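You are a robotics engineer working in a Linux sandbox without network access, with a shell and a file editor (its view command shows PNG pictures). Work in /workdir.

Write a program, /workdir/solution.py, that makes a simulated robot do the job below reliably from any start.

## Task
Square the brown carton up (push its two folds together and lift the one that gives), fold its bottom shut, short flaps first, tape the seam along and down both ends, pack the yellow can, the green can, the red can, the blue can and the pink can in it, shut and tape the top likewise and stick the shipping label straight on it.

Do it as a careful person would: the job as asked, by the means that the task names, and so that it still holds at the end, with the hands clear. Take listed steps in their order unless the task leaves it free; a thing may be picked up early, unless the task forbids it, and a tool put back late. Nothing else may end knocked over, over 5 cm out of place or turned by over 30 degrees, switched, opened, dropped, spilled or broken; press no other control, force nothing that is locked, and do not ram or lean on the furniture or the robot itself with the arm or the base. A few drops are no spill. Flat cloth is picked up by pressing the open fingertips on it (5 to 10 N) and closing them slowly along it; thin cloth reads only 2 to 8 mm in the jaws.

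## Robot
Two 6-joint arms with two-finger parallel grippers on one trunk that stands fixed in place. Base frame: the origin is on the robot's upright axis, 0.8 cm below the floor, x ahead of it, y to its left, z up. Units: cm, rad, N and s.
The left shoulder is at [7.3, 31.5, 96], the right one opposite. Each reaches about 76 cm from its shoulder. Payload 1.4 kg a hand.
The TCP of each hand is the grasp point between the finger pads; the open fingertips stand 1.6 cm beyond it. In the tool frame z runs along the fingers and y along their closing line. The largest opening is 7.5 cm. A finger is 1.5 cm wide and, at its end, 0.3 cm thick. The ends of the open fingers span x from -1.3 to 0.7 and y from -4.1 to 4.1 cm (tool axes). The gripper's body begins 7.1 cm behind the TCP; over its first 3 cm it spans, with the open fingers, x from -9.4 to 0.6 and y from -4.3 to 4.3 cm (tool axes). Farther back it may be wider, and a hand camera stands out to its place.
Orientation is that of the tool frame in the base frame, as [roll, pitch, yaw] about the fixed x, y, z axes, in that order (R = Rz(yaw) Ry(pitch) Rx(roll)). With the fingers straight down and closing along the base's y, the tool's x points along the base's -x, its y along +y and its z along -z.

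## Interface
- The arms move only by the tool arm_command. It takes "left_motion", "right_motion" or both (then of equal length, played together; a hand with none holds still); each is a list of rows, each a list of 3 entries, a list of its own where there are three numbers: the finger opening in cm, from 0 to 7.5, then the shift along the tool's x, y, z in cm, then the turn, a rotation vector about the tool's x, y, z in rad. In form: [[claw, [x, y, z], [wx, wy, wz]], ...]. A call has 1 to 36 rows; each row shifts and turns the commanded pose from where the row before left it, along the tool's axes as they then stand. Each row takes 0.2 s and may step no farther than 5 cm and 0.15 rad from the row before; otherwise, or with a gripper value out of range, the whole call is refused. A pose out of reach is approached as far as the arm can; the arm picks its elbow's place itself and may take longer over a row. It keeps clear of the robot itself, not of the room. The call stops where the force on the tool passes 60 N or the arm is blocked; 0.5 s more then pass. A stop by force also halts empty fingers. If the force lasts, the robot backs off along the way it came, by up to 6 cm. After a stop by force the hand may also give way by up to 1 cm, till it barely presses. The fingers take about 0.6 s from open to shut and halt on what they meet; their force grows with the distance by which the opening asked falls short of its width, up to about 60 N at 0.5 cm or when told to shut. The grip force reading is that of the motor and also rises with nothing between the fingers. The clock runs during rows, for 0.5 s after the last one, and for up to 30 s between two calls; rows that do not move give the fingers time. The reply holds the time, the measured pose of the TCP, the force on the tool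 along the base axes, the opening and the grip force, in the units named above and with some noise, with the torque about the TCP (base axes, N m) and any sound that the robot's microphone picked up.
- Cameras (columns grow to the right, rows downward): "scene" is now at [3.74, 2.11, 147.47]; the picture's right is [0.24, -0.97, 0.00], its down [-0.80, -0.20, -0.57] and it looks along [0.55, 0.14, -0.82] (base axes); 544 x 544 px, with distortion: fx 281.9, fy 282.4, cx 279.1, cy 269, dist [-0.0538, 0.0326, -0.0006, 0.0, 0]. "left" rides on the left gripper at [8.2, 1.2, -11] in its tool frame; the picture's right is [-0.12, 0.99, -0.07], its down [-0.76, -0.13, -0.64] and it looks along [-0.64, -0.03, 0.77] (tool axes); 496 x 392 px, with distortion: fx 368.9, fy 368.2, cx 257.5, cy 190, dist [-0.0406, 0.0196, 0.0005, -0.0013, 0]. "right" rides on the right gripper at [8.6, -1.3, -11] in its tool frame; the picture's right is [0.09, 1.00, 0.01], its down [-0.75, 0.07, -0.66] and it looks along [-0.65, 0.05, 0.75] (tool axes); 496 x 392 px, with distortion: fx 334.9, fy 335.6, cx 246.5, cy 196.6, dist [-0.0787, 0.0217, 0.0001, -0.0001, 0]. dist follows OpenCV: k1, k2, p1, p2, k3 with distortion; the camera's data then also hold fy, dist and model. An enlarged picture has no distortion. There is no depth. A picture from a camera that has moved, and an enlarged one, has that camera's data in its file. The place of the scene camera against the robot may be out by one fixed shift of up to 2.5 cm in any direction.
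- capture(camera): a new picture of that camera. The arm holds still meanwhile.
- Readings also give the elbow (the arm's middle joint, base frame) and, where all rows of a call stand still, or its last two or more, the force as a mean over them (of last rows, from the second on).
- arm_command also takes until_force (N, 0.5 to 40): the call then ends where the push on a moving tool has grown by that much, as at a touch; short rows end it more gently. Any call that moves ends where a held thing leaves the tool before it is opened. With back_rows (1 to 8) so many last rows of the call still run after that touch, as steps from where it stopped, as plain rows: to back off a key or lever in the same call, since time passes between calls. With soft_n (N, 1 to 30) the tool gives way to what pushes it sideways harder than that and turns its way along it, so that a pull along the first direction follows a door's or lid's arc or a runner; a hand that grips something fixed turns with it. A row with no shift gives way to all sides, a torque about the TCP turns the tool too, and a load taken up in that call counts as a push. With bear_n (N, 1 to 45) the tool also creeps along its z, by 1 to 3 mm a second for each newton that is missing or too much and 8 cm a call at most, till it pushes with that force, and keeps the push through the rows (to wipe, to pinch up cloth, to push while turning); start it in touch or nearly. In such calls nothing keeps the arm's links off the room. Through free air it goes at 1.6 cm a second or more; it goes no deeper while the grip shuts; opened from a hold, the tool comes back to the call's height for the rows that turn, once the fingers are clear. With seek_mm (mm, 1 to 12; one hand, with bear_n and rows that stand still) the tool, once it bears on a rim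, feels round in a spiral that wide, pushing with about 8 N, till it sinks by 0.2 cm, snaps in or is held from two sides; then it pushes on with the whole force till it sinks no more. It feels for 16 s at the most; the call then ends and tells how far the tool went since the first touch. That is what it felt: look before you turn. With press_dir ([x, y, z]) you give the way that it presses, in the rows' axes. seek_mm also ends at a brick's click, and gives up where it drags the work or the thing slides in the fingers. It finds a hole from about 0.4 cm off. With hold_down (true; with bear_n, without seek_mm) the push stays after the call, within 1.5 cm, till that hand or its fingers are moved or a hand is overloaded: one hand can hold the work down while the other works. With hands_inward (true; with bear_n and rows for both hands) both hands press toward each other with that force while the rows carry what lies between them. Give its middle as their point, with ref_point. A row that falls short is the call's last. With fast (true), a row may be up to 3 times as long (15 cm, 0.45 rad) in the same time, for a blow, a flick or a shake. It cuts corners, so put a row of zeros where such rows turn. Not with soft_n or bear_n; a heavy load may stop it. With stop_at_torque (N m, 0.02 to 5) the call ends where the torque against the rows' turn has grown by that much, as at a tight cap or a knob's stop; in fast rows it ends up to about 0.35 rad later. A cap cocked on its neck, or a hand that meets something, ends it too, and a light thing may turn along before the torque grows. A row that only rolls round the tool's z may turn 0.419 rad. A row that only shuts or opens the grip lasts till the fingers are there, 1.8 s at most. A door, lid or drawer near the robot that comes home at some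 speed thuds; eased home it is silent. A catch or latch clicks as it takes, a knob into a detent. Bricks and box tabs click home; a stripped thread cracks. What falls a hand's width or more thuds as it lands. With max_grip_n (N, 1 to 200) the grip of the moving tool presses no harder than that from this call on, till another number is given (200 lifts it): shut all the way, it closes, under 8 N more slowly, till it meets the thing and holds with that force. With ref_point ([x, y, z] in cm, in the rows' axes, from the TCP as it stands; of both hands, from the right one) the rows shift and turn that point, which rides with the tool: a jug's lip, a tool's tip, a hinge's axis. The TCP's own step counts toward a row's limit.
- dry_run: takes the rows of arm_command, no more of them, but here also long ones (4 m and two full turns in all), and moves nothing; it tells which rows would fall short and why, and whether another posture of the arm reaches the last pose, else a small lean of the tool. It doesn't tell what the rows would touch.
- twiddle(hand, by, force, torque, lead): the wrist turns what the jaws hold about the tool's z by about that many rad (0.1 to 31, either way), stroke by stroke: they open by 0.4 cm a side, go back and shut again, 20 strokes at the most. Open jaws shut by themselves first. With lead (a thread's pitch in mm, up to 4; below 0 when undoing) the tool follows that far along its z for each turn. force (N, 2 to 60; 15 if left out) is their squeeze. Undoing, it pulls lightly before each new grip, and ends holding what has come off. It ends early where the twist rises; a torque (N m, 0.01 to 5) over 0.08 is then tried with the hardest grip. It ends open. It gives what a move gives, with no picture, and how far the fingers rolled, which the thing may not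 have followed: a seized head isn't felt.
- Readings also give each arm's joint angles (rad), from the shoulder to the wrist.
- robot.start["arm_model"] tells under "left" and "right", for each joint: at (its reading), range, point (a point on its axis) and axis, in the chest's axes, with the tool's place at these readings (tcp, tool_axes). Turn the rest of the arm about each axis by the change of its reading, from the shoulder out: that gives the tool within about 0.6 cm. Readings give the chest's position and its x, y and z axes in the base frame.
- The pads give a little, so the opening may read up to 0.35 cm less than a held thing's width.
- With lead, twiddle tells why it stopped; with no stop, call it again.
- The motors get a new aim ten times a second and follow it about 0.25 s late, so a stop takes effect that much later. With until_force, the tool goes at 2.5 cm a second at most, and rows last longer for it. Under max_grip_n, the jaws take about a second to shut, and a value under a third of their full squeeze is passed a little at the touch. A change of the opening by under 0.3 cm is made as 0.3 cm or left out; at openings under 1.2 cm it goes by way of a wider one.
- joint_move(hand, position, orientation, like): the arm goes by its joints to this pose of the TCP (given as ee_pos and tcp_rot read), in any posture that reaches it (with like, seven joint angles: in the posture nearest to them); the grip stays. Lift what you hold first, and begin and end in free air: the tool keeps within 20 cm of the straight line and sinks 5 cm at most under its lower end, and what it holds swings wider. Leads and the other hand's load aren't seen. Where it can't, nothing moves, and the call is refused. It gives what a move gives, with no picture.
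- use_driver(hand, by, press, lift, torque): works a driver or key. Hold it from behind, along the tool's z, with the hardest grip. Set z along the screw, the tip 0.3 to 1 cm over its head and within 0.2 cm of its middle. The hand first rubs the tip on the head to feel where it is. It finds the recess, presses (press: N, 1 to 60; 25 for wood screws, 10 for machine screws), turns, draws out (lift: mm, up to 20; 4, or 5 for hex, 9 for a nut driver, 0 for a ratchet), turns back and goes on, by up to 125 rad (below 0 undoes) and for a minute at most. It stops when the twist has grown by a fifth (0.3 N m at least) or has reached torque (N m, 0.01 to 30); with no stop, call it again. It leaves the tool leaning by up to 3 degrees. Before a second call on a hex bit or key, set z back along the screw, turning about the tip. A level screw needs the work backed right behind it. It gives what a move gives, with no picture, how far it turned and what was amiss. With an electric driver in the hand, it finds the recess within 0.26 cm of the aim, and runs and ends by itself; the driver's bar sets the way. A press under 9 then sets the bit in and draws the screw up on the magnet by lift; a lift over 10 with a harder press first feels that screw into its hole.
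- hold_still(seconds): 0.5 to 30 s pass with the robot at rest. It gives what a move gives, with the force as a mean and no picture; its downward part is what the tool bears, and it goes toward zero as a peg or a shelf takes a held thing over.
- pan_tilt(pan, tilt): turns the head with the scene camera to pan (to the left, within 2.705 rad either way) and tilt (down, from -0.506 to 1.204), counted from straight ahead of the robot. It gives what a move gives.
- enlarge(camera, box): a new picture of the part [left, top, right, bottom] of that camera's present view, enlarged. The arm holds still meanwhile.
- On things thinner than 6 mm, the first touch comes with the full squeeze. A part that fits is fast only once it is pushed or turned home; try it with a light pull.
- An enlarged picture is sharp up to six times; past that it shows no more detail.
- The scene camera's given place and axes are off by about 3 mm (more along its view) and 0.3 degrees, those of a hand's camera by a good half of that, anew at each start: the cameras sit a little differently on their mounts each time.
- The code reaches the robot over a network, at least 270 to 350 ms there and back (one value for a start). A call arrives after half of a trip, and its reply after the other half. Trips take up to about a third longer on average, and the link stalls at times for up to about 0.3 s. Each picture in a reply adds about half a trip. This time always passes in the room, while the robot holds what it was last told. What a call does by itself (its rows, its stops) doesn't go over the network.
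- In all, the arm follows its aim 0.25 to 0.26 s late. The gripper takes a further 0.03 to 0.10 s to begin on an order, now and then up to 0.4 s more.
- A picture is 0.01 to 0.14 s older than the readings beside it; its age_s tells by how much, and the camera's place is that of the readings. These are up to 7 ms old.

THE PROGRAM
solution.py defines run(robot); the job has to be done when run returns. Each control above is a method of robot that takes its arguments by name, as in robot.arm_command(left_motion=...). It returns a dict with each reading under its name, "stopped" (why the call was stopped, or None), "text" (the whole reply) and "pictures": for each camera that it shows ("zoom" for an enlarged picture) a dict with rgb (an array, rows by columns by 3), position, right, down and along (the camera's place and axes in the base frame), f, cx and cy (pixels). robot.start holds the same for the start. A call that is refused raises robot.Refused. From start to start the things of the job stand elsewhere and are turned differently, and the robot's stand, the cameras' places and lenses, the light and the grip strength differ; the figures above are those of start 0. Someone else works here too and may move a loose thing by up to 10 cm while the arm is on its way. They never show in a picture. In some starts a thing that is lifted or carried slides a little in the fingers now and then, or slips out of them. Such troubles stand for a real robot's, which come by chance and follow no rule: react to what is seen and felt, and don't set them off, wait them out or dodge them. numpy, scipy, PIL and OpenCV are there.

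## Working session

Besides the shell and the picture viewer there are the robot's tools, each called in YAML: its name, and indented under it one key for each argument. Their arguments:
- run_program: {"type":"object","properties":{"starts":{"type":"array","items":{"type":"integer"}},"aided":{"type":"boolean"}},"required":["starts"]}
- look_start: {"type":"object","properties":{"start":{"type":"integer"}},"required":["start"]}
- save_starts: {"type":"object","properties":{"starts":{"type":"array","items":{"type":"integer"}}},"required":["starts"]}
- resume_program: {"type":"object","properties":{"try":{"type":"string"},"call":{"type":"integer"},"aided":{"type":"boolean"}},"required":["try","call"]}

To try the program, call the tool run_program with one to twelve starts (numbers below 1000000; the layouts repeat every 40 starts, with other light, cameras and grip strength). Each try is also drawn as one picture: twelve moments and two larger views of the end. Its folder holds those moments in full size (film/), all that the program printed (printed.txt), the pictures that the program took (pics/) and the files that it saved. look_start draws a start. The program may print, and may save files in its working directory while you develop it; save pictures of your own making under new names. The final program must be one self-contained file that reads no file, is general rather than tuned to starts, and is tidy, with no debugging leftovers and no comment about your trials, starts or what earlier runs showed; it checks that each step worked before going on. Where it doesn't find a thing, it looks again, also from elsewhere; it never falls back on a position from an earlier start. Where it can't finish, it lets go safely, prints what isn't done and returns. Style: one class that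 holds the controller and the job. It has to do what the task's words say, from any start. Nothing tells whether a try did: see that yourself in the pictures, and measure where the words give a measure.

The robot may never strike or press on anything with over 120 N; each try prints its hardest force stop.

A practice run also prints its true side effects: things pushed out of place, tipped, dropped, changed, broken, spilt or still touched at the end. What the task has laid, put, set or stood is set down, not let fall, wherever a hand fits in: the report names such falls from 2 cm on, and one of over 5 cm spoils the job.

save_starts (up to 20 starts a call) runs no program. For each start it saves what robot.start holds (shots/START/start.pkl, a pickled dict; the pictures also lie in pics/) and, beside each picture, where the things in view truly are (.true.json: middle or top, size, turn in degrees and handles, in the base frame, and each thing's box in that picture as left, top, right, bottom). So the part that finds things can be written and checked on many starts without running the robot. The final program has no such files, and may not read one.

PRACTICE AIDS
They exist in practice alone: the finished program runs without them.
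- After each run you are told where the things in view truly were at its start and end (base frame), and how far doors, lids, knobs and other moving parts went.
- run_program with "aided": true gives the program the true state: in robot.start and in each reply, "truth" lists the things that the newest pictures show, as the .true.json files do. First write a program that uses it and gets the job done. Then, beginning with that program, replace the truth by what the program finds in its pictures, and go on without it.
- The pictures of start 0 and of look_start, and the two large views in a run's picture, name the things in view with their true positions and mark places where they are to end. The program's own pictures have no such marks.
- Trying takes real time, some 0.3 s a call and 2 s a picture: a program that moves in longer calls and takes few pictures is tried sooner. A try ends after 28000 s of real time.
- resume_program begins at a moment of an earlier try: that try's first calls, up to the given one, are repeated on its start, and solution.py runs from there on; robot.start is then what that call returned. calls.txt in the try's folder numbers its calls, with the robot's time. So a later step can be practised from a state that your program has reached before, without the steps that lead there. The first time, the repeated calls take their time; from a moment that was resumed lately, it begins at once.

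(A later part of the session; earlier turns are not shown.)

```bash
cd /workdir; cat src/50_square.py
```

```text
    # ------------------------------------------------------------------ squaring up

    @staticmethod
    def at_fold(hand, x, z, force=NIL):
        """Shut fingers that point down and in at a fold of the flat carton."""
        return touch(vec(x, 0, z), frame(-SIDE[hand] * X - Z, -Y), 0, force)

    def squaring_zone(self, pose):
        """Balls that cover the room needed to slide the flat carton to a pose, open it and work on it."""
        sheet = np.array([(x, y, 0.5) for x in np.linspace(-9, 24, 9) for y in np.linspace(-11.5, 11.5, 7)])
        sweep = np.vstack([p + sheet @ axes.T for p, axes in (between(self.carton, pose, t) for t in (0.35, 0.7, 1))])
        overhang = pose[0] + np.array([(-18, y, 9) for y in range(-12, 13, 4)]) @ pose[1].T
        arms = [self.balls_at(hand, placed(pose, self.at_fold(hand, x, 0.8))) for hand, x in zip(HANDS, (-12, 27))]
        return (np.vstack([sweep, overhang, self.bench + 16 * Z, arms[0][0], arms[1][0]]),
                np.r_[[2.5] * (len(sweep) + len(overhang)), 18, arms[0][1], arms[1][1]])

    def squaring_place(self):
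        """The place for the flat carton that is near the bench and has the fewest things in the way."""
        def cost(pose):
            gaps = self.gaps(self.squaring_zone(pose), 'table', 'carton')
            return (sum(4 * (gap < 0.7) if name in SLOTS else 30 * max(0.3 - gap, 0) for name, gap in gaps.items())
                    + 100 * max(0.35 - self.margin('left', placed(pose, self.at_fold('left', -11, 0))), 0)
                    + norm(pose[0] - self.bench - 4 * Y) + 0.3 * abs(deg(yaw_of(pose)) + 90))

        return min(((self.bench + vec(x, y, 0), turn(2, rad(yaw))) for x in (-1, 1, 3, 5) for y in range(-2, 19, 2)
                    for yaw in (-105, -97, -90, -83, -75)), key=cost)

    def make_room(self):
        """Stands cans aside that are in the way, and slides the flat carton to where both hands get at its folds."""
        def press(hand, height, force=0):
            point = vec(7.5 + 11 * SIDE[hand], np.clip(36 - self.carton[0][0], -3, 7), height)
            to_base = (ARMS[hand][1] - self.carton[0]) @ self.carton[1] - point
            return touch(point, downward(np.arctan2(to_base[1], to_base[0]), 15), 0, -force * Z)

        place = self.squaring_place()
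        zone = self.squaring_zone(place)
        self.log('place', place[0], deg(yaw_of(place)), {k: round(float(v), 1) for k, v in self.gaps(zone, 'table', 'carton').items() if v < 1})  #DEV
        for colour in sorted(SLOTS, key=lambda name: -self.cans[name][1]):
            if self.gaps(zone)[colour] < 0.7 or self.cans[colour][1] < 20:
                self.shift_can(colour, zone)
        self.approach(**{hand: lambda hand=hand: press(hand, 6) for hand in HANDS})
        self.move_both(self.carton, press, [(1,), (0.8, 7)])
        self.move(**{hand: [placed(between(self.carton, place, t), press(hand, 0.8, 7)) for t in np.linspace(0, 1, 7)]
                     for hand in HANDS})
        self.move_both(place, press, [(1,), (8,)])
        self.carton = place

    def approach(self, **aims):
        """Takes the hands to aims in the carton's frame, and follows if the carton has been moved meanwhile."""
        for _ in range(4):
            before = self.carton
            for hand, aim in aims.items():
                self.travel(hand, aim(), self.carton)
            self.see_carton()
            if norm(self.carton[0] - before[0]) + 10 * norm(self.carton[1][0] - before[1][0]) < 1.2:
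                return
        raise RuntimeError('the carton does not stay in its place')

    def open_carton(self):
        """Pushes the folds together and lifts the one that gives till the carton is past square."""
        def brace(force):
            return self.at_fold('left', -10.6, level['left'], vec(force, 0, -3))

        def lift(angle, force):
            fold = 10.2 * X + turn(1, -rad(angle)) @ X * 15
            return self.at_fold('right', fold[0], level['right'] + fold[2], -force * unit(fold + 10.6 * X))

        outside = {'left': -12, 'right': 27}
        self.approach(**{hand: lambda hand=hand: self.at_fold(hand, outside[hand], 8) for hand in HANDS})
        self.move(self.carton, **{hand: self.at_fold(hand, outside[hand], -0.2, -2 * Z) for hand in HANDS})
        level = {hand: self.tip(hand)[2] - self.table for hand in HANDS}
        self.log('level', level)  #DEV
        self.move(self.carton, 0.5, left=[self.at_fold('left', x, level['left'] + 0.1) for x in (-12, -10.6)],
                  right=[self.at_fold('right', x, level['right'] + 0.5) for x in (27, 25.7)])
        for squeeze in (30, 37, 44):
            self.move(self.carton, left=brace(squeeze), right=lift(2, squeeze), dwell=1)
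            self.move(self.carton, 0.4, left=[brace(squeeze), brace(0.6 * squeeze)],
                      right=[lift(8, squeeze), lift(18, 0.6 * squeeze)])
            self.show('lifted')  #DEV
            self.shear = 20
            self.see_carton()
            if self.shear > 12:
                break
        else:
            raise RuntimeError('the fold does not give')
        easing = [(angle, np.interp(angle, (30, 50, 70), (11, 7, 5))) for angle in np.linspace(30, 104, 8)]
        self.move(self.carton, 1, left=[brace(force * np.cos(rad(angle) / 2.5)) for angle, force in easing],
                  right=[lift(*step) for step in easing], dwell=2)
        self.show('104'); self.snap('104', self.carton[0] + 7 * Z, 25)  #DEV
        self.carton = (self.carton[0] + self.carton[1][:, 0] * max(self.carton[0][1] - 5, 0), self.carton[1])
        self.move(self.carton, 1, left=changed(brace(0), 0.4 * Z, force=4 * X), right=lift(100, 5))
        self.move(self.carton, 1, left=brace(0), right=[lift(angle, force) for angle, force in ((90, 2), (75, 1), (60, 0))])
        self.move(self.carton, left=[self.at_fold('left', -12, 1.5), self.at_fold('left', -14, 8)],
                  right=[changed(lift(60, 0), vec(3, 0, 1.5)), changed(lift(60, 0), vec(6, 0, 6))])
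        self.shear = 55
        self.see_carton()

    def stand_carton_up(self):
        """Takes the lying tube by its upper bottom flap and tips it onto its top flaps."""
        def pinch(tipped, pitch, lift, opening=0):
            fingers = turn(0, -rad(pitch)) @ Z
            hinge = vec(WIDTH * np.cos(rad(self.shear)), -HEIGHT - FLAP, WIDTH * np.sin(rad(self.shear)))
            return (vec(0, foot, lift) + turn(0, -rad(tipped)) @ hinge - 5.5 * fingers, frame(fingers, X), opening, NIL)

        foot = HEIGHT / 2 + FLAP
        self.park('left')
        self.approach(right=lambda: changed(pinch(0, 120, 0.5, 4), -5.5 * Y))
        self.move(self.carton, 2, right=[changed(pinch(0, 120, -0.8, 4), -4.5 * Y), pinch(0, 120, -2.3, 4)])
        self.move(self.carton, 0.5, right=pinch(0, 115, 0.3), dwell=1)
        if self.opening('right') < 0.12:
            raise RuntimeError('the fingers missed the flap')
        axes = turn(2, rad(-45 - self.shear / 2))
        goal = (self.bench - axes @ vec(WIDTH / 2 * np.cos(rad(self.shear)), foot + WIDTH / 2 * np.sin(rad(self.shear)), 0), axes)
        self.move(step=2, right=[placed(between(self.carton, goal, t), pinch(tipped, pitch, 1.5))
                                 for tipped, pitch, t in ((20, 118, 0.2), (38, 135, 0.6), (60, 160, 1))])
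        self.move(goal, 1, right=[pinch(60, 160, 0), pinch(75, 160, 0), pinch(90, 158, 0)])
        self.grip(5, 'right')
        self.nudge('right', -6 * self.aim['right'][1][:, 2])
        self.stance, self.carton = 'bottom up', (self.bench + (HEIGHT + FLAP) * Z, axes)
        self.see_carton()

    def true_carton_up(self):
        """Shears the standing tube by its short flaps until it springs back to square."""
        def pinch(hand, shear, height, opening):
            half = turn(2, rad(shear - 90) / 2)
            return half.T @ X * SIDE[hand] * LENGTH / 2 + (6 + height) * Z, half @ frame(0.5 * Y - Z, -Y), opening, NIL

        beyond = 50
        for _ in range(4):
            self.approach(**{hand: lambda hand=hand: placed((NIL, turn(2, rad(self.shear - 90) / 2)), pinch(hand, self.shear, 5, 5))
                             for hand in HANDS[::-1]})
            self.move_both((self.carton[0], self.carton[1] @ turn(2, rad(self.shear - 90) / 2)), pinch, [(self.shear, 4, 5), (self.shear, 0, 5)])
            self.grip(0, *HANDS)
            if min(map(self.opening, HANDS)) < 0.12:
                raise RuntimeError('the fingers missed a flap')
            way = np.sign(90 - self.shear)
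            self.carton, self.shear = (self.bench + vec(-2, 0, HEIGHT + FLAP), turn(2, -np.pi / 2)), 90
            self.move_both(self.carton, pinch, [(90, 1, 0), (90 + way * beyond / 2, 1, 0), (90 + way * beyond, 1, 0)], spin=0.08, dwell=2)
            self.snap('sheared', self.carton[0])  #DEV
            self.move_both(self.carton, pinch, [(90 + way * beyond / 2, 1, 0), (90, 1, 0), (90, 0, 0)], spin=0.08)
            self.grip(4, *HANDS)
            self.move_both(self.carton, pinch, [(90, 5, 4)])
            self.see_carton()
            if abs(self.shear - 90) < 4:
                return
            beyond = beyond + 6 if np.sign(90 - self.shear) == way else 30
        raise RuntimeError('the carton does not stay square')
```

```bash
cd /workdir; for n in 44 45 49 50; do echo == $n; cat runs/084_start$n/log.txt | grep -v TRUE | cut -c1-200 | sed -n '/finding the things/,$p' | grep -v "^\[[0-9]*\]    carton" | tail -14; done; sed -n 86,112p runs/084_start53/calls.txt | cut -c1-250
```

```text
== 44
[86] CHECKPOINT finding the things t 143.9
[86] place [40.   4.  73.2] -90.0 {'gun roll': 0.4, 'green': -4.5}
[92] gripped | l [42.9 19.5 78.5] lag [-0.2  0.1 -0.3] F [-0.  0.  2.] w 5.26
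[101] gripped | l [65.2  1.5 77.7] lag [-0.3 -0.2 -0.5] F [-1.  1.  2.] w 5.24
[118] level {'left': np.float64(0.19246788003235338), 'right': np.float64(4.341482605978399)}
[121] lifted | l [41.5  8.9 76.7] lag [ 0.8 -5.1  3.5] F [ 1.  2. -4.] w 0.0 | r [ 44.4 -13.5  84.9] lag [-2.4  7.1  2.9] F [ 1. -3. -3.] w 0.0
[124] lifted | l [41.4  6.3 77.2] lag [ 0.  -6.4  3.9] F [ 2.  2. -6.] w 0.0 | r [ 44.1 -13.7  85.3] lag [-2.8  8.3  3.2] F [ 2. -3. -5.] w 0.0
[127] lifted | l [41.1  5.1 78. ] lag [-0.3 -7.5  4.7] F [ 3.  2. -8.] w 0.0 | r [ 43.7 -12.4  86.2] lag [-3.2  9.6  4.2] F [ 2. -3. -7.] w 0.0
[128] FAILED f(); s.save(k) | self.open_carton() | raise RuntimeError('the fold does not give') | RuntimeError: the fold does not give
[128] CHECKPOINT end t 236.8
== 45
[87] CHECKPOINT finding the things t 150.2
[87] place [40.   4.  73.1] -97.0 {'gun roll': 0.8, 'green': -0.7, 'red': -0.1, 'pink': -2.7}
[91] gripped | l [55.5 25.3 79.1] lag [ 0.1 -0.3 -0.2] F [ 0.  0. -1.] w 4.92
[99] gripped | l [41.3 21.8 79. ] lag [-0.1  0.1 -0.3] F [-0. -0.  2.] w 4.94
[107] gripped | l [58.  10.1 78.5] lag [-0.2 -0.3 -0.6] F [-1.  1.  2.] w 4.94
[124] level {'left': np.float64(0.10368742728446989), 'right': np.float64(4.461634212464659)}
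[127] lifted | l [39.2  8.8 76.1] lag [-1.4 -5.3  2.9] F [ 1.  3. -3.] w 0.0 | r [ 39.6 -15.1  85. ] lag [-1.6  5.9  2.8] F [ 1. -3. -3.] w 0.0
[130] lifted | l [38.7  5.9 77.1] lag [-1.2 -6.3  3.9] F [ 2.  3. -5.] w 0.0 | r [ 39.7 -15.6  85.4] lag [-2.1  7.3  3.2] F [ 1. -3. -4.] w 0.0
[133] lifted | l [38.4  5.  78.1] lag [-1.5 -7.2  4.9] F [ 3.  2. -7.] w 0.0 | r [ 39.4 -14.5  86.4] lag [-2.4  8.4  4.2] F [ 2. -4. -7.] w 0.0
[134] FAILED f(); s.save(k) | self.open_carton() | raise RuntimeError('the fold does not give') | RuntimeError: the fold does not give
[134] CHECKPOINT end t 252.9
== 49
[86] CHECKPOINT finding the things t 145.9
[86] place [42.  12.  73.3] -90.0 {'gun handle': 1.0, 'yellow': -3.4, 'red': -3.0, 'pink': -1.0}
[90] gripped | l [43.  37.6 79.1] lag [-0.1 -0.1 -0.3] F [-0.  0.  2.] w 4.83
[98] gripped | l [50.8 34.2 79.2] lag [-0.2  0.1 -0.2] F [ 0. -0.  0.] w 4.83
[106] gripped | l [46.4 18.7 79.1] lag [-0.3 -0.  -0.4] F [-0.  0.  2.] w 4.8
[115] gripped | l [63.9 11.4 78.6] lag [-0.3 -0.  -0.4] F [-1.  0.  1.] w 4.83
[132] level {'left': np.float64(0.19999578761748182), 'right': np.float64(3.5617284811921337)}
[135] lifted | l [40.5 13.6 76.6] lag [-1.1 -5.5  3.1] F [ 1.  3. -3.] w 0.0 | r [41.9 -9.7 84.2] lag [-2.3  6.2  2.7] F [ 2. -2. -4.] w 0.0
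[138] lifted | l [40.   8.7 77.2] lag [-1.1 -6.1  3.7] F [ 2.  2. -5.] w 0.0 | r [ 41.6 -12.5  84.7] lag [-2.5  7.6  3.2] F [ 2. -3. -4.] w 0.0
[141] lifted | l [39.5  7.7 78. ] lag [-1.6 -7.2  4.5] F [ 2.  3. -7.] w 0.0 | r [ 41.2 -11.3  85.5] lag [-2.9  8.7  4. ] F [ 2. -3. -7.] w 0.0
[142] FAILED f(); s.save(k) | self.open_carton() | raise RuntimeError('the fold does not give') | RuntimeError: the fold does not give
[142] CHECKPOINT end t 265.9
== 50
[87] CHECKPOINT finding the things t 149.2
[87] place [42.   6.  74.5] -75.0 {'gun handle': 0.5, 'yellow': -1.8, 'green': -1.9, 'feeder': 0.4}
[91] gripped | l [48.2 29.6 79.5] lag [-0.3  0.1 -0.3] F [-0. -0.  2.] w 5.49
[99] gripped | l [35.4 22.6 79.5] lag [-0.4 -0.1 -0.3] F [-0.  0.  3.] w 5.49
[117] level {'left': np.float64(0.13472448887776522), 'right': np.float64(4.189447470047341)}
[120] lifted | l [39.7 11.6 77.8] lag [ 0.6 -4.5  3.1] F [ 1.  2. -3.] w 0.0 | r [ 43.6 -11.3  86. ] lag [-2.8  6.9  2.7] F [ 1. -2. -4.] w 0.0
[123] lifted | l [40.5  6.7 78.8] lag [ 0.9 -5.7  4.2] F [ 1.  2. -6.] w 0.0 | r [ 44.  -13.3  86.6] lag [-2.9  8.6  3.3] F [ 1. -2. -5.] w 0.0
[126] lifted | l [40.4  5.7 79.7] lag [ 0.8 -6.7  5.1] F [ 2.  2. -9.] w 0.0 | r [ 44.  -12.1  87.3] lag [-2.9  9.8  4. ] F [ 1. -2. -7.] w 0.0
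[127] FAILED f(); s.save(k) | self.open_carton() | raise RuntimeError('the fold does not give') | RuntimeError: the fold does not give
[127] CHECKPOINT end t 239.3
86 163.2 s enlarge
87 166.7 s arm_command
88 171.3 s arm_command
89 171.7 s enlarge
90 174.2 s arm_command
91 177.7 s arm_command
92 180.2 s arm_command
93 182.7 s arm_command
94 185.6 s arm_command
95 186.0 s enlarge
96 187.8 s arm_command
97 189.5 s arm_command
98 190.0 s enlarge
99 192.2 s arm_command
100 195.9 s arm_command
101 199.2 s arm_command
102 202.3 s arm_command
103 202.7 s enlarge
104 205.4 s arm_command
105 208.6 s arm_command
106 208.9 s enlarge
107 211.8 s arm_command
108 214.9 s arm_command
109 215.4 s enlarge
```

```bash
cd /workdir; cat src/10_motion.py
```

```text
    # ------------------------------------------------------------------ readings

    def call(self, name, **arguments):
        reply = getattr(self.robot, name)(**arguments)
        self.reading.update(reply)
        return reply

    def opening(self, hand):
        return self.reading[hand + '_opening']

    def read_pose(self, hand):
        return (vec(*self.reading[hand + '_ee_pos']),
                Rotation.from_euler('xyz', self.reading[hand + '_tcp_rot']).as_matrix())

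    def joint_error(self, hand, q):
        """What the joints' readings lack: zero errors, sag and play."""
        neck, axes = links(ARMS[hand], q)[3]
        lever = jacobian(ARMS[hand], q, neck + axes @ vec(1, 0, 6))[2]
        return self.joint_offset[hand] - JOINT_SAG * lever - JOINT_PLAY * self.last_way[hand]

    def joints(self, hand):
        q = inverse(ARMS[hand], *self.read_pose(hand))[0]
        return q + self.joint_error(hand, q)

    def pose(self, hand):
        return forward(self.arm[hand], self.joints(hand))

    def tip(self, hand, pose=None):
        """The point that works: between the fingertips, or on the thing held."""
        p, axes = (pose or self.pose(hand))[:2]
        return p + axes @ (self.held[hand]['tip'] if self.held[hand] else FINGERTIP)

    def lag(self, hand):
        """Where the working point is, seen from where it is meant to be."""
        return self.tip(hand) - self.tip(hand, self.aim[hand])

    def push(self, hand):
        """The force that the working point exerts, from the give of the soft joints."""
        q, trust = self.joints(hand), 1 / vec(0.4, 1.2, 0.8, 0.1, 0.1, 0.1)
        torque = JOINT_STIFFNESS * (self.posture[hand] - q)
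        lever = jacobian(self.arm[hand], q, self.tip(hand)) * trust
        return self.aim[hand][3] + np.linalg.lstsq(lever.T, torque * trust, rcond=None)[0]

    # ------------------------------------------------------------------ motion

    def take_over(self, hand, opening, reset=False):
        """Goes on from where the hand is. The robot does so after a stop; else it has to be reset."""
        self.commanded[hand] = self.read_pose(hand)
        if reset:
            with suppress(self.robot.Refused):
                self.call('joint_move', hand=hand, position=self.reading[hand + '_ee_pos'],
                          orientation=self.reading[hand + '_tcp_rot'])
        self.posture[hand] = self.joints(hand)
        self.aim[hand] = (*self.pose(hand), float(np.clip(opening, 0, 7.5)), NIL)

    def within_reach(self, hand, aim):
        """The aim, leant a little about its working point if the arm would hardly reach it otherwise."""
        def leant(spin):
            return tip + rotation(spin) @ (aim[0] - tip), rotation(spin) @ aim[1], *aim[2:]

        tip, lean = self.tip(hand, aim), NIL
        for _ in range(6):
            margin = self.margin(hand, leant(lean))
            if margin > 0.09:
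                break
            slope = vec(*[self.margin(hand, leant(lean + 0.01 * axis)) - margin for axis in EYE]) / 0.01
            lean = lean + slope * (0.1 - margin) / (slope @ slope + 1e-6)
            lean = lean / max(norm(lean) / 0.4, 1)
        self.leant = max(getattr(self, 'leant', 0), deg(norm(lean)))  #DEV
        return leant(lean)

    def lead(self, hand, aim):
        """The pose to command so that the soft joints reach the aim against friction, load and force."""
        p, axes, _, force = self.within_reach(hand, aim)
        q = np.clip(inverse(self.arm[hand], p, axes)[0], JOINT_LOW, JOINT_HIGH)
        friction = vec(4.5, 0.39 * norm((p - axes @ WRIST_TO_TCP - ARMS[hand][1])[:2]), 10, 8, 7, 7) / 1000
        self.last_way[hand] = np.clip(self.last_way[hand] + 2 * (q - self.posture[hand]) / friction, -1, 1)
        self.posture[hand], self.aim[hand] = q, aim
        torque = force @ jacobian(self.arm[hand], q, self.tip(hand, aim))
        if self.held[hand]:
            torque += self.held[hand]['weight'] * jacobian(self.arm[hand], q, p + axes @ self.held[hand]['middle'])[2]
        q = q - self.joint_error(hand, q) + friction * self.last_way[hand] + torque / JOINT_STIFFNESS
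        q[2] = max(q[2], 0.3)
        return forward(ARMS[hand], np.clip(q, JOINT_LOW + 0.02, JOINT_HIGH - 0.02))

    def rows_for(self, aims):
        """Rows of arm_command that take the hands on to their next aims."""
        steps = {}
        for hand, aim in aims.items():
            p, axes = self.commanded[hand]
            self.commanded[hand] = new = self.lead(hand, aim)
            steps[hand] = (float(aim[2]), (new[0] - p) @ axes, rotvec_of(axes.T @ new[1]))
        n = 1 + int(max(max(norm(shift) / 4.9, norm(spin) / 0.148) for _, shift, spin in steps.values()))
        return [{hand: [opening, (shift @ rotation(spin * i / n) / n).tolist(), (spin / n).tolist()]
                 for hand, (opening, shift, spin) in steps.items()} for i in range(n)]

    def play(self, paths):
        """Runs lists of closely spaced aims, one list a hand, and gives the text of the replies."""
        aims = [dict(zip(paths, step)) for step in zip(*paths.values())]
        rows, done, text = [], 0, ''
        while rows or done < len(aims):
            while done < len(aims) and len(rows) < 36:
                rows += [(done, row) for row in self.rows_for(aims[done])]
                done += 1
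            batch, rows = rows[:36], rows[36:]
            reply = self.call('arm_command', **{h + '_motion': [row[h] for _, row in batch] for h in paths})
            text += reply['text']
            trouble = reply['stopped'] or ('out of reach' if 'out of reach' in reply['text'] else None)
            if trouble:
                for hand in paths:
                    self.take_over(hand, batch[0][1][hand][0], trouble == 'out of reach')
                loss = re.search(r'row (\d+) \((\w+) hand\): the held thing left', trouble)
                if not loss or self.held[loss[2]]:
                    raise RuntimeError(f'a move failed: {trouble}')
                rows, done = [], min(batch[min(int(loss[1]), len(batch)) - 1][0] + 1, len(aims) - 1)
        return text

    def move(self, pose=(NIL, EYE), step=1.5, spin=0.1, dwell=0, **ways):
        """Straight moves of left and right through an aim or a list of them, given in the frame of a pose.

        Step and spin are the most for a row; dwell is a number of rows at rest after the move.
        """
        ways = {hand: [self.aim[hand]] + [placed(pose, aim) for aim in (way if isinstance(way, list) else [way])]
                for hand, way in ways.items()}
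        paths = {hand: [] for hand in ways}
        for k in range(1, max(map(len, ways.values()))):
            legs = {hand: (way[min(k, len(way)) - 1], way[min(k, len(way) - 1)]) for hand, way in ways.items()}
            n = 1 + int(max(max(norm(b[0] - a[0]) / step, norm(rotvec_of(a[1].T @ b[1])) / spin,
                                norm(b[3] - a[3]) / 3) for a, b in legs.values()) - 1e-6)
            for hand, (a, b) in legs.items():
                paths[hand] += [(*between(a, b, t), b[2], a[3] + (b[3] - a[3]) * t) for t in np.arange(1, n + 1) / n]
        return self.play({hand: path + path[-1:] * dwell for hand, path in paths.items()})

    def move_both(self, pose, aim_of, waypoints, **options):
        """Both hands through aim_of(hand, *waypoint)."""
        self.move(pose, **{hand: [aim_of(hand, *w) for w in waypoints] for hand in HANDS}, **options)

    def nudge(self, hand, shift, step=1.5):
        self.move(step=step, **{hand: changed(self.aim[hand], shift)})

    def grip(self, opening, *hands):
        self.move(dwell=2, **{hand: changed(self.aim[hand], opening=opening) for hand in hands})

    def margin(self, hand, *aims):
        """How far the joints stay from their limits in all of the aims."""
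        return min(inverse(self.arm[hand], *aim[:2])[1] for aim in aims)

    def balls_at(self, hand, *aims):
        """Middles and radii of balls that cover the arm in all of the aims."""
        postures = np.array([inverse(self.arm[hand], *aim[:2])[0] for aim in aims])
        points, radii = arm_balls(self.arm[hand], postures, hand_balls(aims[0][2]))
        return points.reshape(-1, 3), np.tile(radii, len(aims))

    def gaps(self, balls, *ignored):
        """The gap between some balls and each obstacle."""
        return {name: (box_gap(balls[0], box) - balls[1]).min()
                for name, box in [*self.obstacles.items(), *enumerate(TRUNK)] if name not in ignored}

    def clearance(self, hand, postures, opening):
        """Least gap from the arm and its load to the other arm, the trunk and the obstacles."""
        def balls(h, w):
            return np.vstack([hand_balls(w)] + ([self.held[h]['balls']] if self.held[h] else []))

        other = OTHER[hand]
        points, radii = arm_balls(self.arm[hand], np.atleast_2d(postures), balls(hand, opening))
        others, their_radii = arm_balls(self.arm[other], self.posture[other][None], balls(other, self.aim[other][2]))
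        gap = (norm(points[:, :, None] - others[0], axis=-1) - their_radii).min(-1) - 1
        for box in TRUNK + list(self.obstacles.values()):
            gap = np.minimum(gap, box_gap(points, box))
        return (gap - radii).min(1)

    def route(self, hand, start, goal, opening):
        """Postures that lead from start to goal round the obstacles."""
        def distance(a, b):
            return norm((a - b) * JOINT_LEVER, axis=-1)

        def free(a, b):
            q = np.linspace(a, b, int(distance(a, b) / 2) + 2)
            needed = np.minimum(ends[0] + 0.15 * distance(q, start), ends[1] + 0.15 * distance(q, goal)) - 0.2
            return (self.clearance(hand, q, opening) > np.minimum(2.5, needed)).all()

        ends = self.clearance(hand, [start, goal], opening)
        if free(start, goal):
            return [start, goal]
        random = np.random.default_rng(0)
        trees, found = ([[start]], [[goal]]), []
        for i in range(2000):
            q = start + (goal - start) * random.uniform(-0.1, 1.1)
            q = q + random.normal(size=6) * random.uniform(2, 12 + i / 40) / JOINT_LEVER
            q = np.clip(q, JOINT_LOW + vec(0.1, 0.1, 0.5, 0.1, 0.1, 0.1), JOINT_HIGH - 0.1)
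            if self.clearance(hand, q, opening)[0] < 2.5:
                continue
            grown = []
            for tree in trees:
                for path in tree[:1] + sorted(tree[1:], key=lambda branch: distance(branch[-1], q))[:1]:
                    if free(path[-1], q):
                        tree.append(path + [q])
                        grown.append(tree[-1])
                        break
            if len(grown) == 2:
                found.append(np.array(grown[0] + grown[1][-2::-1]))
            if found and i > 80:
                return min(found, key=lambda way: distance(way[1:], way[:-1]).sum())
        raise RuntimeError(f'the {hand} arm finds no free way')

    def travel(self, hand, aim, pose=(NIL, EYE)):
        """Goes through free air to an aim; the fingers change their opening half way."""
        goal, margin = inverse(self.arm[hand], *self.within_reach(hand, placed(pose, aim))[:2])
        if margin < 0:
            raise RuntimeError(f'the {hand} arm does not reach')
        before = self.aim[hand][2]
        way = self.route(hand, self.posture[hand], goal, max(aim[2], before))
        poses = []
        for a, b in zip(way, way[1:]):
            p, axes = forward(self.arm[hand], np.linspace(a, b, 21))
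            spins = rotvec_of(axes[:-1].transpose(0, 2, 1) @ axes[1:])
            n = 1 + int(20 * max(norm(np.diff(p, axis=0), axis=1).max() / 4.3, norm(spins, axis=1).max() / 0.13))
            poses += zip(*forward(self.arm[hand], np.linspace(a, b, n + 1)[1:]))
        self.play({hand: [(*pose, before if i < len(poses) // 2 else aim[2], NIL) for i, pose in enumerate(poses)]})

    def park(self, *hands):
        for hand in hands:
            self.travel(hand, (*forward(self.arm[hand], PARKED), 7.5, NIL))
```

```bash
cd /workdir; ls runs/084_start53 | head -80 | tr '\n' ' '; cat src/dev.py; cat x/stubs.py; cat x/full.py; cat src/90_run.py; cat src/helpers.py
```

```text
calls.txt film film.png log.txt p004s.jpg p004s.pkl p005z.jpg p005z.pkl p007l.jpg p007l.pkl p009l.jpg p009l.pkl p011l.jpg p011l.pkl p013l.jpg p013l.pkl p015l.jpg p015l.pkl p017l.jpg p017l.pkl p019l.jpg p019l.pkl p021z.jpg p021z.pkl p023z.jpg p023z.pkl p025z.jpg p025z.pkl p027z.jpg p027z.pkl p029z.jpg p029z.pkl p031z.jpg p031z.pkl p033z.jpg p033z.pkl p035z.jpg p035z.pkl p037z.jpg p037z.pkl p039z.jpg p039z.pkl p042r.jpg p042r.pkl p044r.jpg p044r.pkl p046r.jpg p046r.pkl p048r.jpg p048r.pkl p050r.jpg p050r.pkl p052r.jpg p052r.pkl p054r.jpg p054r.pkl p056z.jpg p056z.pkl p058z.jpg p058z.pkl p060z.jpg p060z.pkl p062z.jpg p062z.pkl p064z.jpg p064z.pkl p066z.jpg p066z.pkl p068z.jpg p068z.pkl p070z.jpg p070z.pkl p072z.jpg p072z.pkl p074z.jpg p074z.pkl p076s.jpg p076s.pkl p079s.jpg p079s.pkl 
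import pickle, base64, json, traceback, time
np.set_printoptions(precision=2,suppress=True,linewidth=170)
class Dev(CartonPacker):
    def __init__(s,robot,state=None):
        s.n=0; super().__init__(robot); s.__dict__.update(state or {})
        if state and 'overview' in state: s.overview['rgb']=cv2.imdecode(s.overview['rgb'],1)
    def log(s,*a):
        with open('log.txt','a') as f: print(f'[{s.n}]',*[round(float(v),2) if isinstance(v,float) else v for v in a],file=f)
    def dump(s,name,v): pickle.dump(v,open(name+'.pkl','wb'))
    def save(s,tag=''):
        s.dump(f'state_{s.n}',{k:v for k,v in s.__dict__.items() if k not in('robot','reading','misses')}|({'overview':s.overview|{'rgb':cv2.imencode('.jpg',s.overview['rgb'],[1,97])[1]}} if hasattr(s,'overview') else {})|{'reading':{k:v for k,v in s.reading.items() if k!='pictures'}}); s.log('CHECKPOINT',tag,'t',s.reading['t'])
    def call(s,name,**kw):
        s.n+=1; r=super().call(name,**kw)
        if getattr(s,'leant',0)>8: s.log('LEANT',s.leant)
        s.leant=0
        if r.get('stopped'): s.log('STOP',r['stopped'])
        for l in r['text'].split('\n'):
            if l and not l.startswith(('t:','left_','right_','chest','head','left joints','right joints','stopped','taken','stops so far')) and 'times; it has' not in l and set(l[7:].split(', '))!={'rip'}: s.log('TEXT',l)
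        if r.get('truth') and r.get('pictures'): json.dump(r['truth'],open(f'truth_{s.n:03d}.json','w'))
        return r
    def lead(s,h,aim):
        m=inverse(s.arm[h],*s.within_reach(h,aim)[:2])
        if m[1]<0 and getattr(s,'warned',0)!=s.n: s.warned=s.n; s.log('UNREACHABLE',h,aim[0],*m)
        return super().lead(h,aim)
    def picture(s,camera='scene',at=None,half=None):
        c=super().picture(camera,at,half); k=camera[0] if at is None else 'z'
        cv2.imwrite(f'p{s.n:03d}{k}.jpg',c['rgb'][...,::-1],[1,97]); s.dump(f'p{s.n:03d}{k}',{a:b for a,b in c.items() if a!='rgb'}|{'q':{h:s.joints(h) for h in HANDS},'w':{h:s.opening(h) for h in HANDS},'state':{k:v for k,v in s.__dict__.items() if k not in('robot','reading','overview','misses')}})
        return c
    def show(s,tag='',hands=HANDS):
        s.log(tag,*[v for h in hands for v in ('|',h[0],s.tip(h).round(1),'lag',s.lag(h).round(1),'F',s.push(h).round(0),'w',s.opening(h))])
    def truth(s): return {t['name']:t for t in s.reading.get('truth',[])}
    def tell(s,tag=''):
        T=s.truth(); b=T.get('brown carton'); i=T.get('brown carton inside')
        if T: s.log(tag,'TRUE',' '.join(''.join(w[:2] for w in k.split()[2:4])+'=%.0f'%t['now'] for k,t in sorted(T.items()) if abs(t.get('now',0))>0.9 and k[-9:] not in ('back wall','ight wall')),b and (b['centre'],b['yaw'],b['tilt']),i and i['top'])
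    def snap(s,tag='',at=None,half=22):
        c=s.picture('scene',at,half); s.tell(tag); return c

def guarded(job):
    def run(robot):
        s=Dev(robot,STATE)
        try: job(s)
        except Exception: s.log('FAILED',' | '.join(l.strip() for l in traceback.format_exc().split('\n')[3:] if l.strip(' ~^') and 'File' not in l)[-700:])
        s.save('end')
    return run
def _note(s):
    p,A=s.carton; sh=rad(s.shear)
    if s.stance=='lying':
        lo,hi=-10.6+min(0,15.2*np.cos(sh)),10.6+max(0,15.2*np.cos(sh)); h=15.2*np.sin(sh)+0.8; s.obstacles['carton']=(p+A@vec((lo+hi)/2,0,h/2),A,vec((hi-lo)/2,13.1,h/2))
    else:
        up=max(0.4,7.5*np.cos(rad(abs(s.flaps).min()))); h=p[2]-s.table; s.obstacles['carton']=(p+(up-h)/2*Z,A,vec(10.9+7.6*abs(np.cos(sh)),7.9,(up+h)/2))
def _carton(s):
    if s.carton is not None:
        _note(s); s.picture(at=s.obstacles['carton'][0],half=26 if s.stance=='lying' else 21); s.tell('see')
        if 'FAKE' in globals(): return
    T=s.truth(); t=T['brown carton inside' if s.stance=='lying' else 'brown carton']; yaw=rad(t['yaw'])
    if s.carton is not None and np.cos(yaw-yaw_of(s.carton))<0: yaw+=np.pi
    for k,f in (('left',1),('right',1),('back',-1)):
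        if f'brown carton {k} wall' in T: s.shear=90+f*(T[f'brown carton {k} wall']['now']-90)
    A=turn(2,yaw); top=vec(*t['top']) if 'top' in t else vec(*t['centre'])+7.6*A[:,1]; sh=rad(s.shear)
    if s.stance=='lying': s.carton=(top+A@vec(0,4.93,-7.9),A)
    else:
        p=top+A@vec(7.6*np.cos(sh)*(1 if s.stance=='bottom up' else -1),7.6*np.sin(sh)-7.6,0); p[2]=s.table+(18.6 if s.stance=='bottom up' else 11.4); s.carton=(p,A)
        for k,v in T.items():
            if ('bottom flap' if s.stance=='bottom up' else 'top flap') in k:
                d=(vec(*v['pivot'])-p)@A; s.flaps[int(d[0]>0) if abs(d[0])>abs(d[1]) else 2+int(d[1]>0)]=v['now']
    _note(s); s.log('   carton',s.carton[0],round(deg(yaw_of(s.carton))),s.shear,s.flaps,*[(k[0],((vec(*t['centre'])-s.carton[0])@A)[:2].round(1).tolist(),t['tilt']) for k,t in T.items() if k[-4:]==' can' and norm((vec(*t['centre'])-s.carton[0])[:2])<10 and t['centre'][2]<s.table+9])
def _can(s,c,cam):
    s.picture(cam); t=s.truth().get(c+' can')
    if t and 'FAKE' not in globals(): s.note_can(c,vec(*t['centre'][:2],t['foot_top_z'][1]))
def _gun(s,cam='scene'):
    s.picture(cam); t=s.truth().get('red tape gun'); s.gun=p,A=s.gun if not t or 'FAKE' in globals() and s.gun else (vec(*t['centre']),turn(2,rad(t['yaw'])))
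    for k,(m,h) in GUN_PARTS.items(): s.obstacles[k]=(p+A@m,A,h)
def _survey(s):
    _gun(s); T=s.truth(); t=T['red can']; s.table=t['foot_top_z'][0]; s.can_radius=t['size'][0]/2; s.stance='lying'; s.shear=2; s.flaps=np.zeros(4); s.carton=None; _carton(s); s.cans={}
    s.obstacles['table']=(vec(60,0,s.table-5),EYE,vec(45,90,5)); s.bench=vec(41,0,s.table)
    for c in SLOTS: t=T[c+' can']; s.note_can(c,vec(*t['centre'][:2],t['foot_top_z'][1]))
    t=T['shipping label']; s.label=p,A=vec(*t['centre']),turn(2,rad(t['yaw']+90)); s.obstacles['feeder']=(p+A@vec(2.55,0,-3.75),A,vec(5.9,6,3.75))
    if 'FAKE' in globals(): s.bench[0]+=float(__import__('os').environ.get('BX',0)); return
    s.find_table_outline(); s.log('bench',s.bench,s.inside_table((41,3)))
    for c in SLOTS: s.picture(at=s.cans[c]-4*Z,half=9)
    s.picture(at=s.gun[0],half=21); s.picture(at=s.label[0],half=16)
Dev.see_carton,Dev.see_can,Dev.see_gun,Dev.survey=_carton,_can,_gun,_survey
if 'FAKE' in globals(): Dev.inside_table=lambda s,p:min(p[0]-26,62-p[1])
def _label(s):
    s.picture(at=s.label[0],half=16); t=s.truth().get('label feeder'); l=s.truth().get('shipping label')
    if 'FAKE' in globals(): return s.aim['right'][2]>0
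    if t: A=turn(2,rad(t['yaw']+90)); p=vec(*t['centre'])-A@vec(2.55,0,-3.75); s.label=p,A; s.obstacles['feeder']=(p+A@vec(2.55,0,-3.75),A,vec(5.9,6,3.75))
    return bool(l and norm(l['centre']-s.label[0])<2)
def _check(s,place):
    s.see_carton(); t=s.truth().get('shipping label'); s.log('label',t and ((vec(*t['centre'])-s.carton[0])@s.carton[1],t['yaw']+90-deg(yaw_of(s.carton)),t['foot_top_z']))
Dev.see_label,Dev.check_label=_label,_check
#include x/stubs.py
def job(s):
    for k,f in s.steps().items():
        if 'FAKE' in globals() and f==s.calibrate: s.park(*HANDS); s.overview=s.picture(); continue
        f(); s.save(k)

    # ------------------------------------------------------------------ the job

    def on_bench(self, x, y, yaw):
        """A pose of the standing carton, near the place of work."""
        return vec(self.bench[0] + x, self.bench[1] + y, self.carton[0][2]), turn(2, rad(yaw))

    def square_up(self):
        self.make_room()
        self.open_carton()
        self.save('opened')  #DEV
        self.stand_carton_up()
        self.save('stood')  #DEV
        self.true_carton_up()

    def shut_bottom(self):
        self.fold_bottom_short_flaps()
        self.save('shorts')  #DEV
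        self.turn_carton(self.on_bench(-0.5, -1, -16))
        self.fold_bottom_long_flaps()

    def tape_bottom(self):
        self.take_gun()
        self.hold_flaps_shut()
        self.tape_seam()
        self.put_gun_down(self.gun)

    def pack_cans(self):
        self.turn_carton(self.on_bench(-3, 9, -18))
        self.park('right')
        for colour in SLOTS:
            self.save(colour)  #DEV
            self.pack_can(colour)

    def shut_top(self):
        self.turn_carton(self.on_bench(-2, 5, 0))
        self.save('turned')  #DEV
        self.fold_top_short_flaps()
        self.fold_top_long_flaps()
        self.hold_flaps_shut()

    def tape_top(self):
        self.slide_shut_carton(self.on_bench(0, 0, -16))
        self.take_gun()
        self.tape_seam()
        self.put_gun_down(self.gun)
        if self.gun_home is not None:
            self.grip_gun(-1)
            self.put_gun_down(self.gun_home)

    def steps(self):
        return {'measuring the arms': self.calibrate, 'finding the things': self.survey,
                'squaring the carton up': self.square_up, 'folding its bottom shut': self.shut_bottom,
                'taping the bottom': self.tape_bottom, 'turning the carton over': self.turn_carton_over,
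                'packing the cans': self.pack_cans, 'folding the top shut': self.shut_top,
                'taping the top': self.tape_top, 'sticking the label on': self.stick_label}


def plan_view(picture, middle, axes, half, density):
    """The picture laid on the plane of the first two axes; columns run along the first, rows along the second."""
    a, b = (np.arange(-round(h * density), round(h * density) + 1) / density for h in half)
    pixels = project(picture, middle + a[None, :, None] * axes[:, 0] + b[:, None, None] * axes[:, 1])
    return cv2.remap(picture['rgb'], pixels.astype(np.float32), None, cv2.INTER_LINEAR)


def opened(mask, size):
    """The mask without what is thinner than size."""
    disc = cv2.getStructuringElement(cv2.MORPH_ELLIPSE, (size, size))
    return cv2.morphologyEx(mask.astype(np.uint8), cv2.MORPH_OPEN, disc)


def blobs(mask):
    """The pixels of each connected part of a mask, the largest first."""
    count, parts, stats, _ = cv2.connectedComponentsWithStats(mask.astype(np.uint8))
    return [np.argwhere(parts == i)[:, ::-1] for i in sorted(range(1, count), key=lambda i: -stats[i, 4])]


def yaw_of(pose):
    return np.arctan2(pose[1][1, 0], pose[1][0, 0])


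def between(a, b, t):
    """The pose part of the way from one pose to another."""
    return a[0] + (b[0] - a[0]) * t, a[1] @ rotation(rotvec_of(a[1].T @ b[1]) * t)


def placed(pose, aim):
    """An aim given in the frame of a pose."""
    return pose[0] + pose[1] @ aim[0], pose[1] @ aim[1], aim[2], pose[1] @ aim[3]


def changed(aim, shift=NIL, opening=None, force=NIL):
    return aim[0] + shift, aim[1], aim[2] if opening is None else opening, force


def touch(point, axes, opening=0, force=NIL):
    """The aim that has the middle of the fingertips at a point."""
    return point - axes @ FINGERTIP, axes, opening, force


def downward(heading, tilt):
    """Tool axes with the camera toward a heading, and the fingers down and tilted away from it."""
    return turn(2, heading) @ turn(1, rad(tilt)) @ frame(-Z, X)


def on_flap(out, ahead, angle, radius, force=0, opening=0, tilt=20, shift=NIL):
    """The aim (carton frame) with the outer finger's tip on the outer face of the flap on the side out.

    The hand tilts outward; along the hinge the fingers lean by ahead, with the camera behind them.
    """
    hinge = out * LENGTH / 2 - 0.3 * Z if out[0] else out * WIDTH / 2
    flap, hand = (rotation(np.cross(out, Z) * rad(a)) for a in (angle, -tilt))
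    point = hinge + flap @ (radius * Z + 0.2 * out) - hand @ out * opening / 2 + shift
    return touch(point, frame(hand @ -Z + ahead, -ahead), opening, -force * flap @ out)
```

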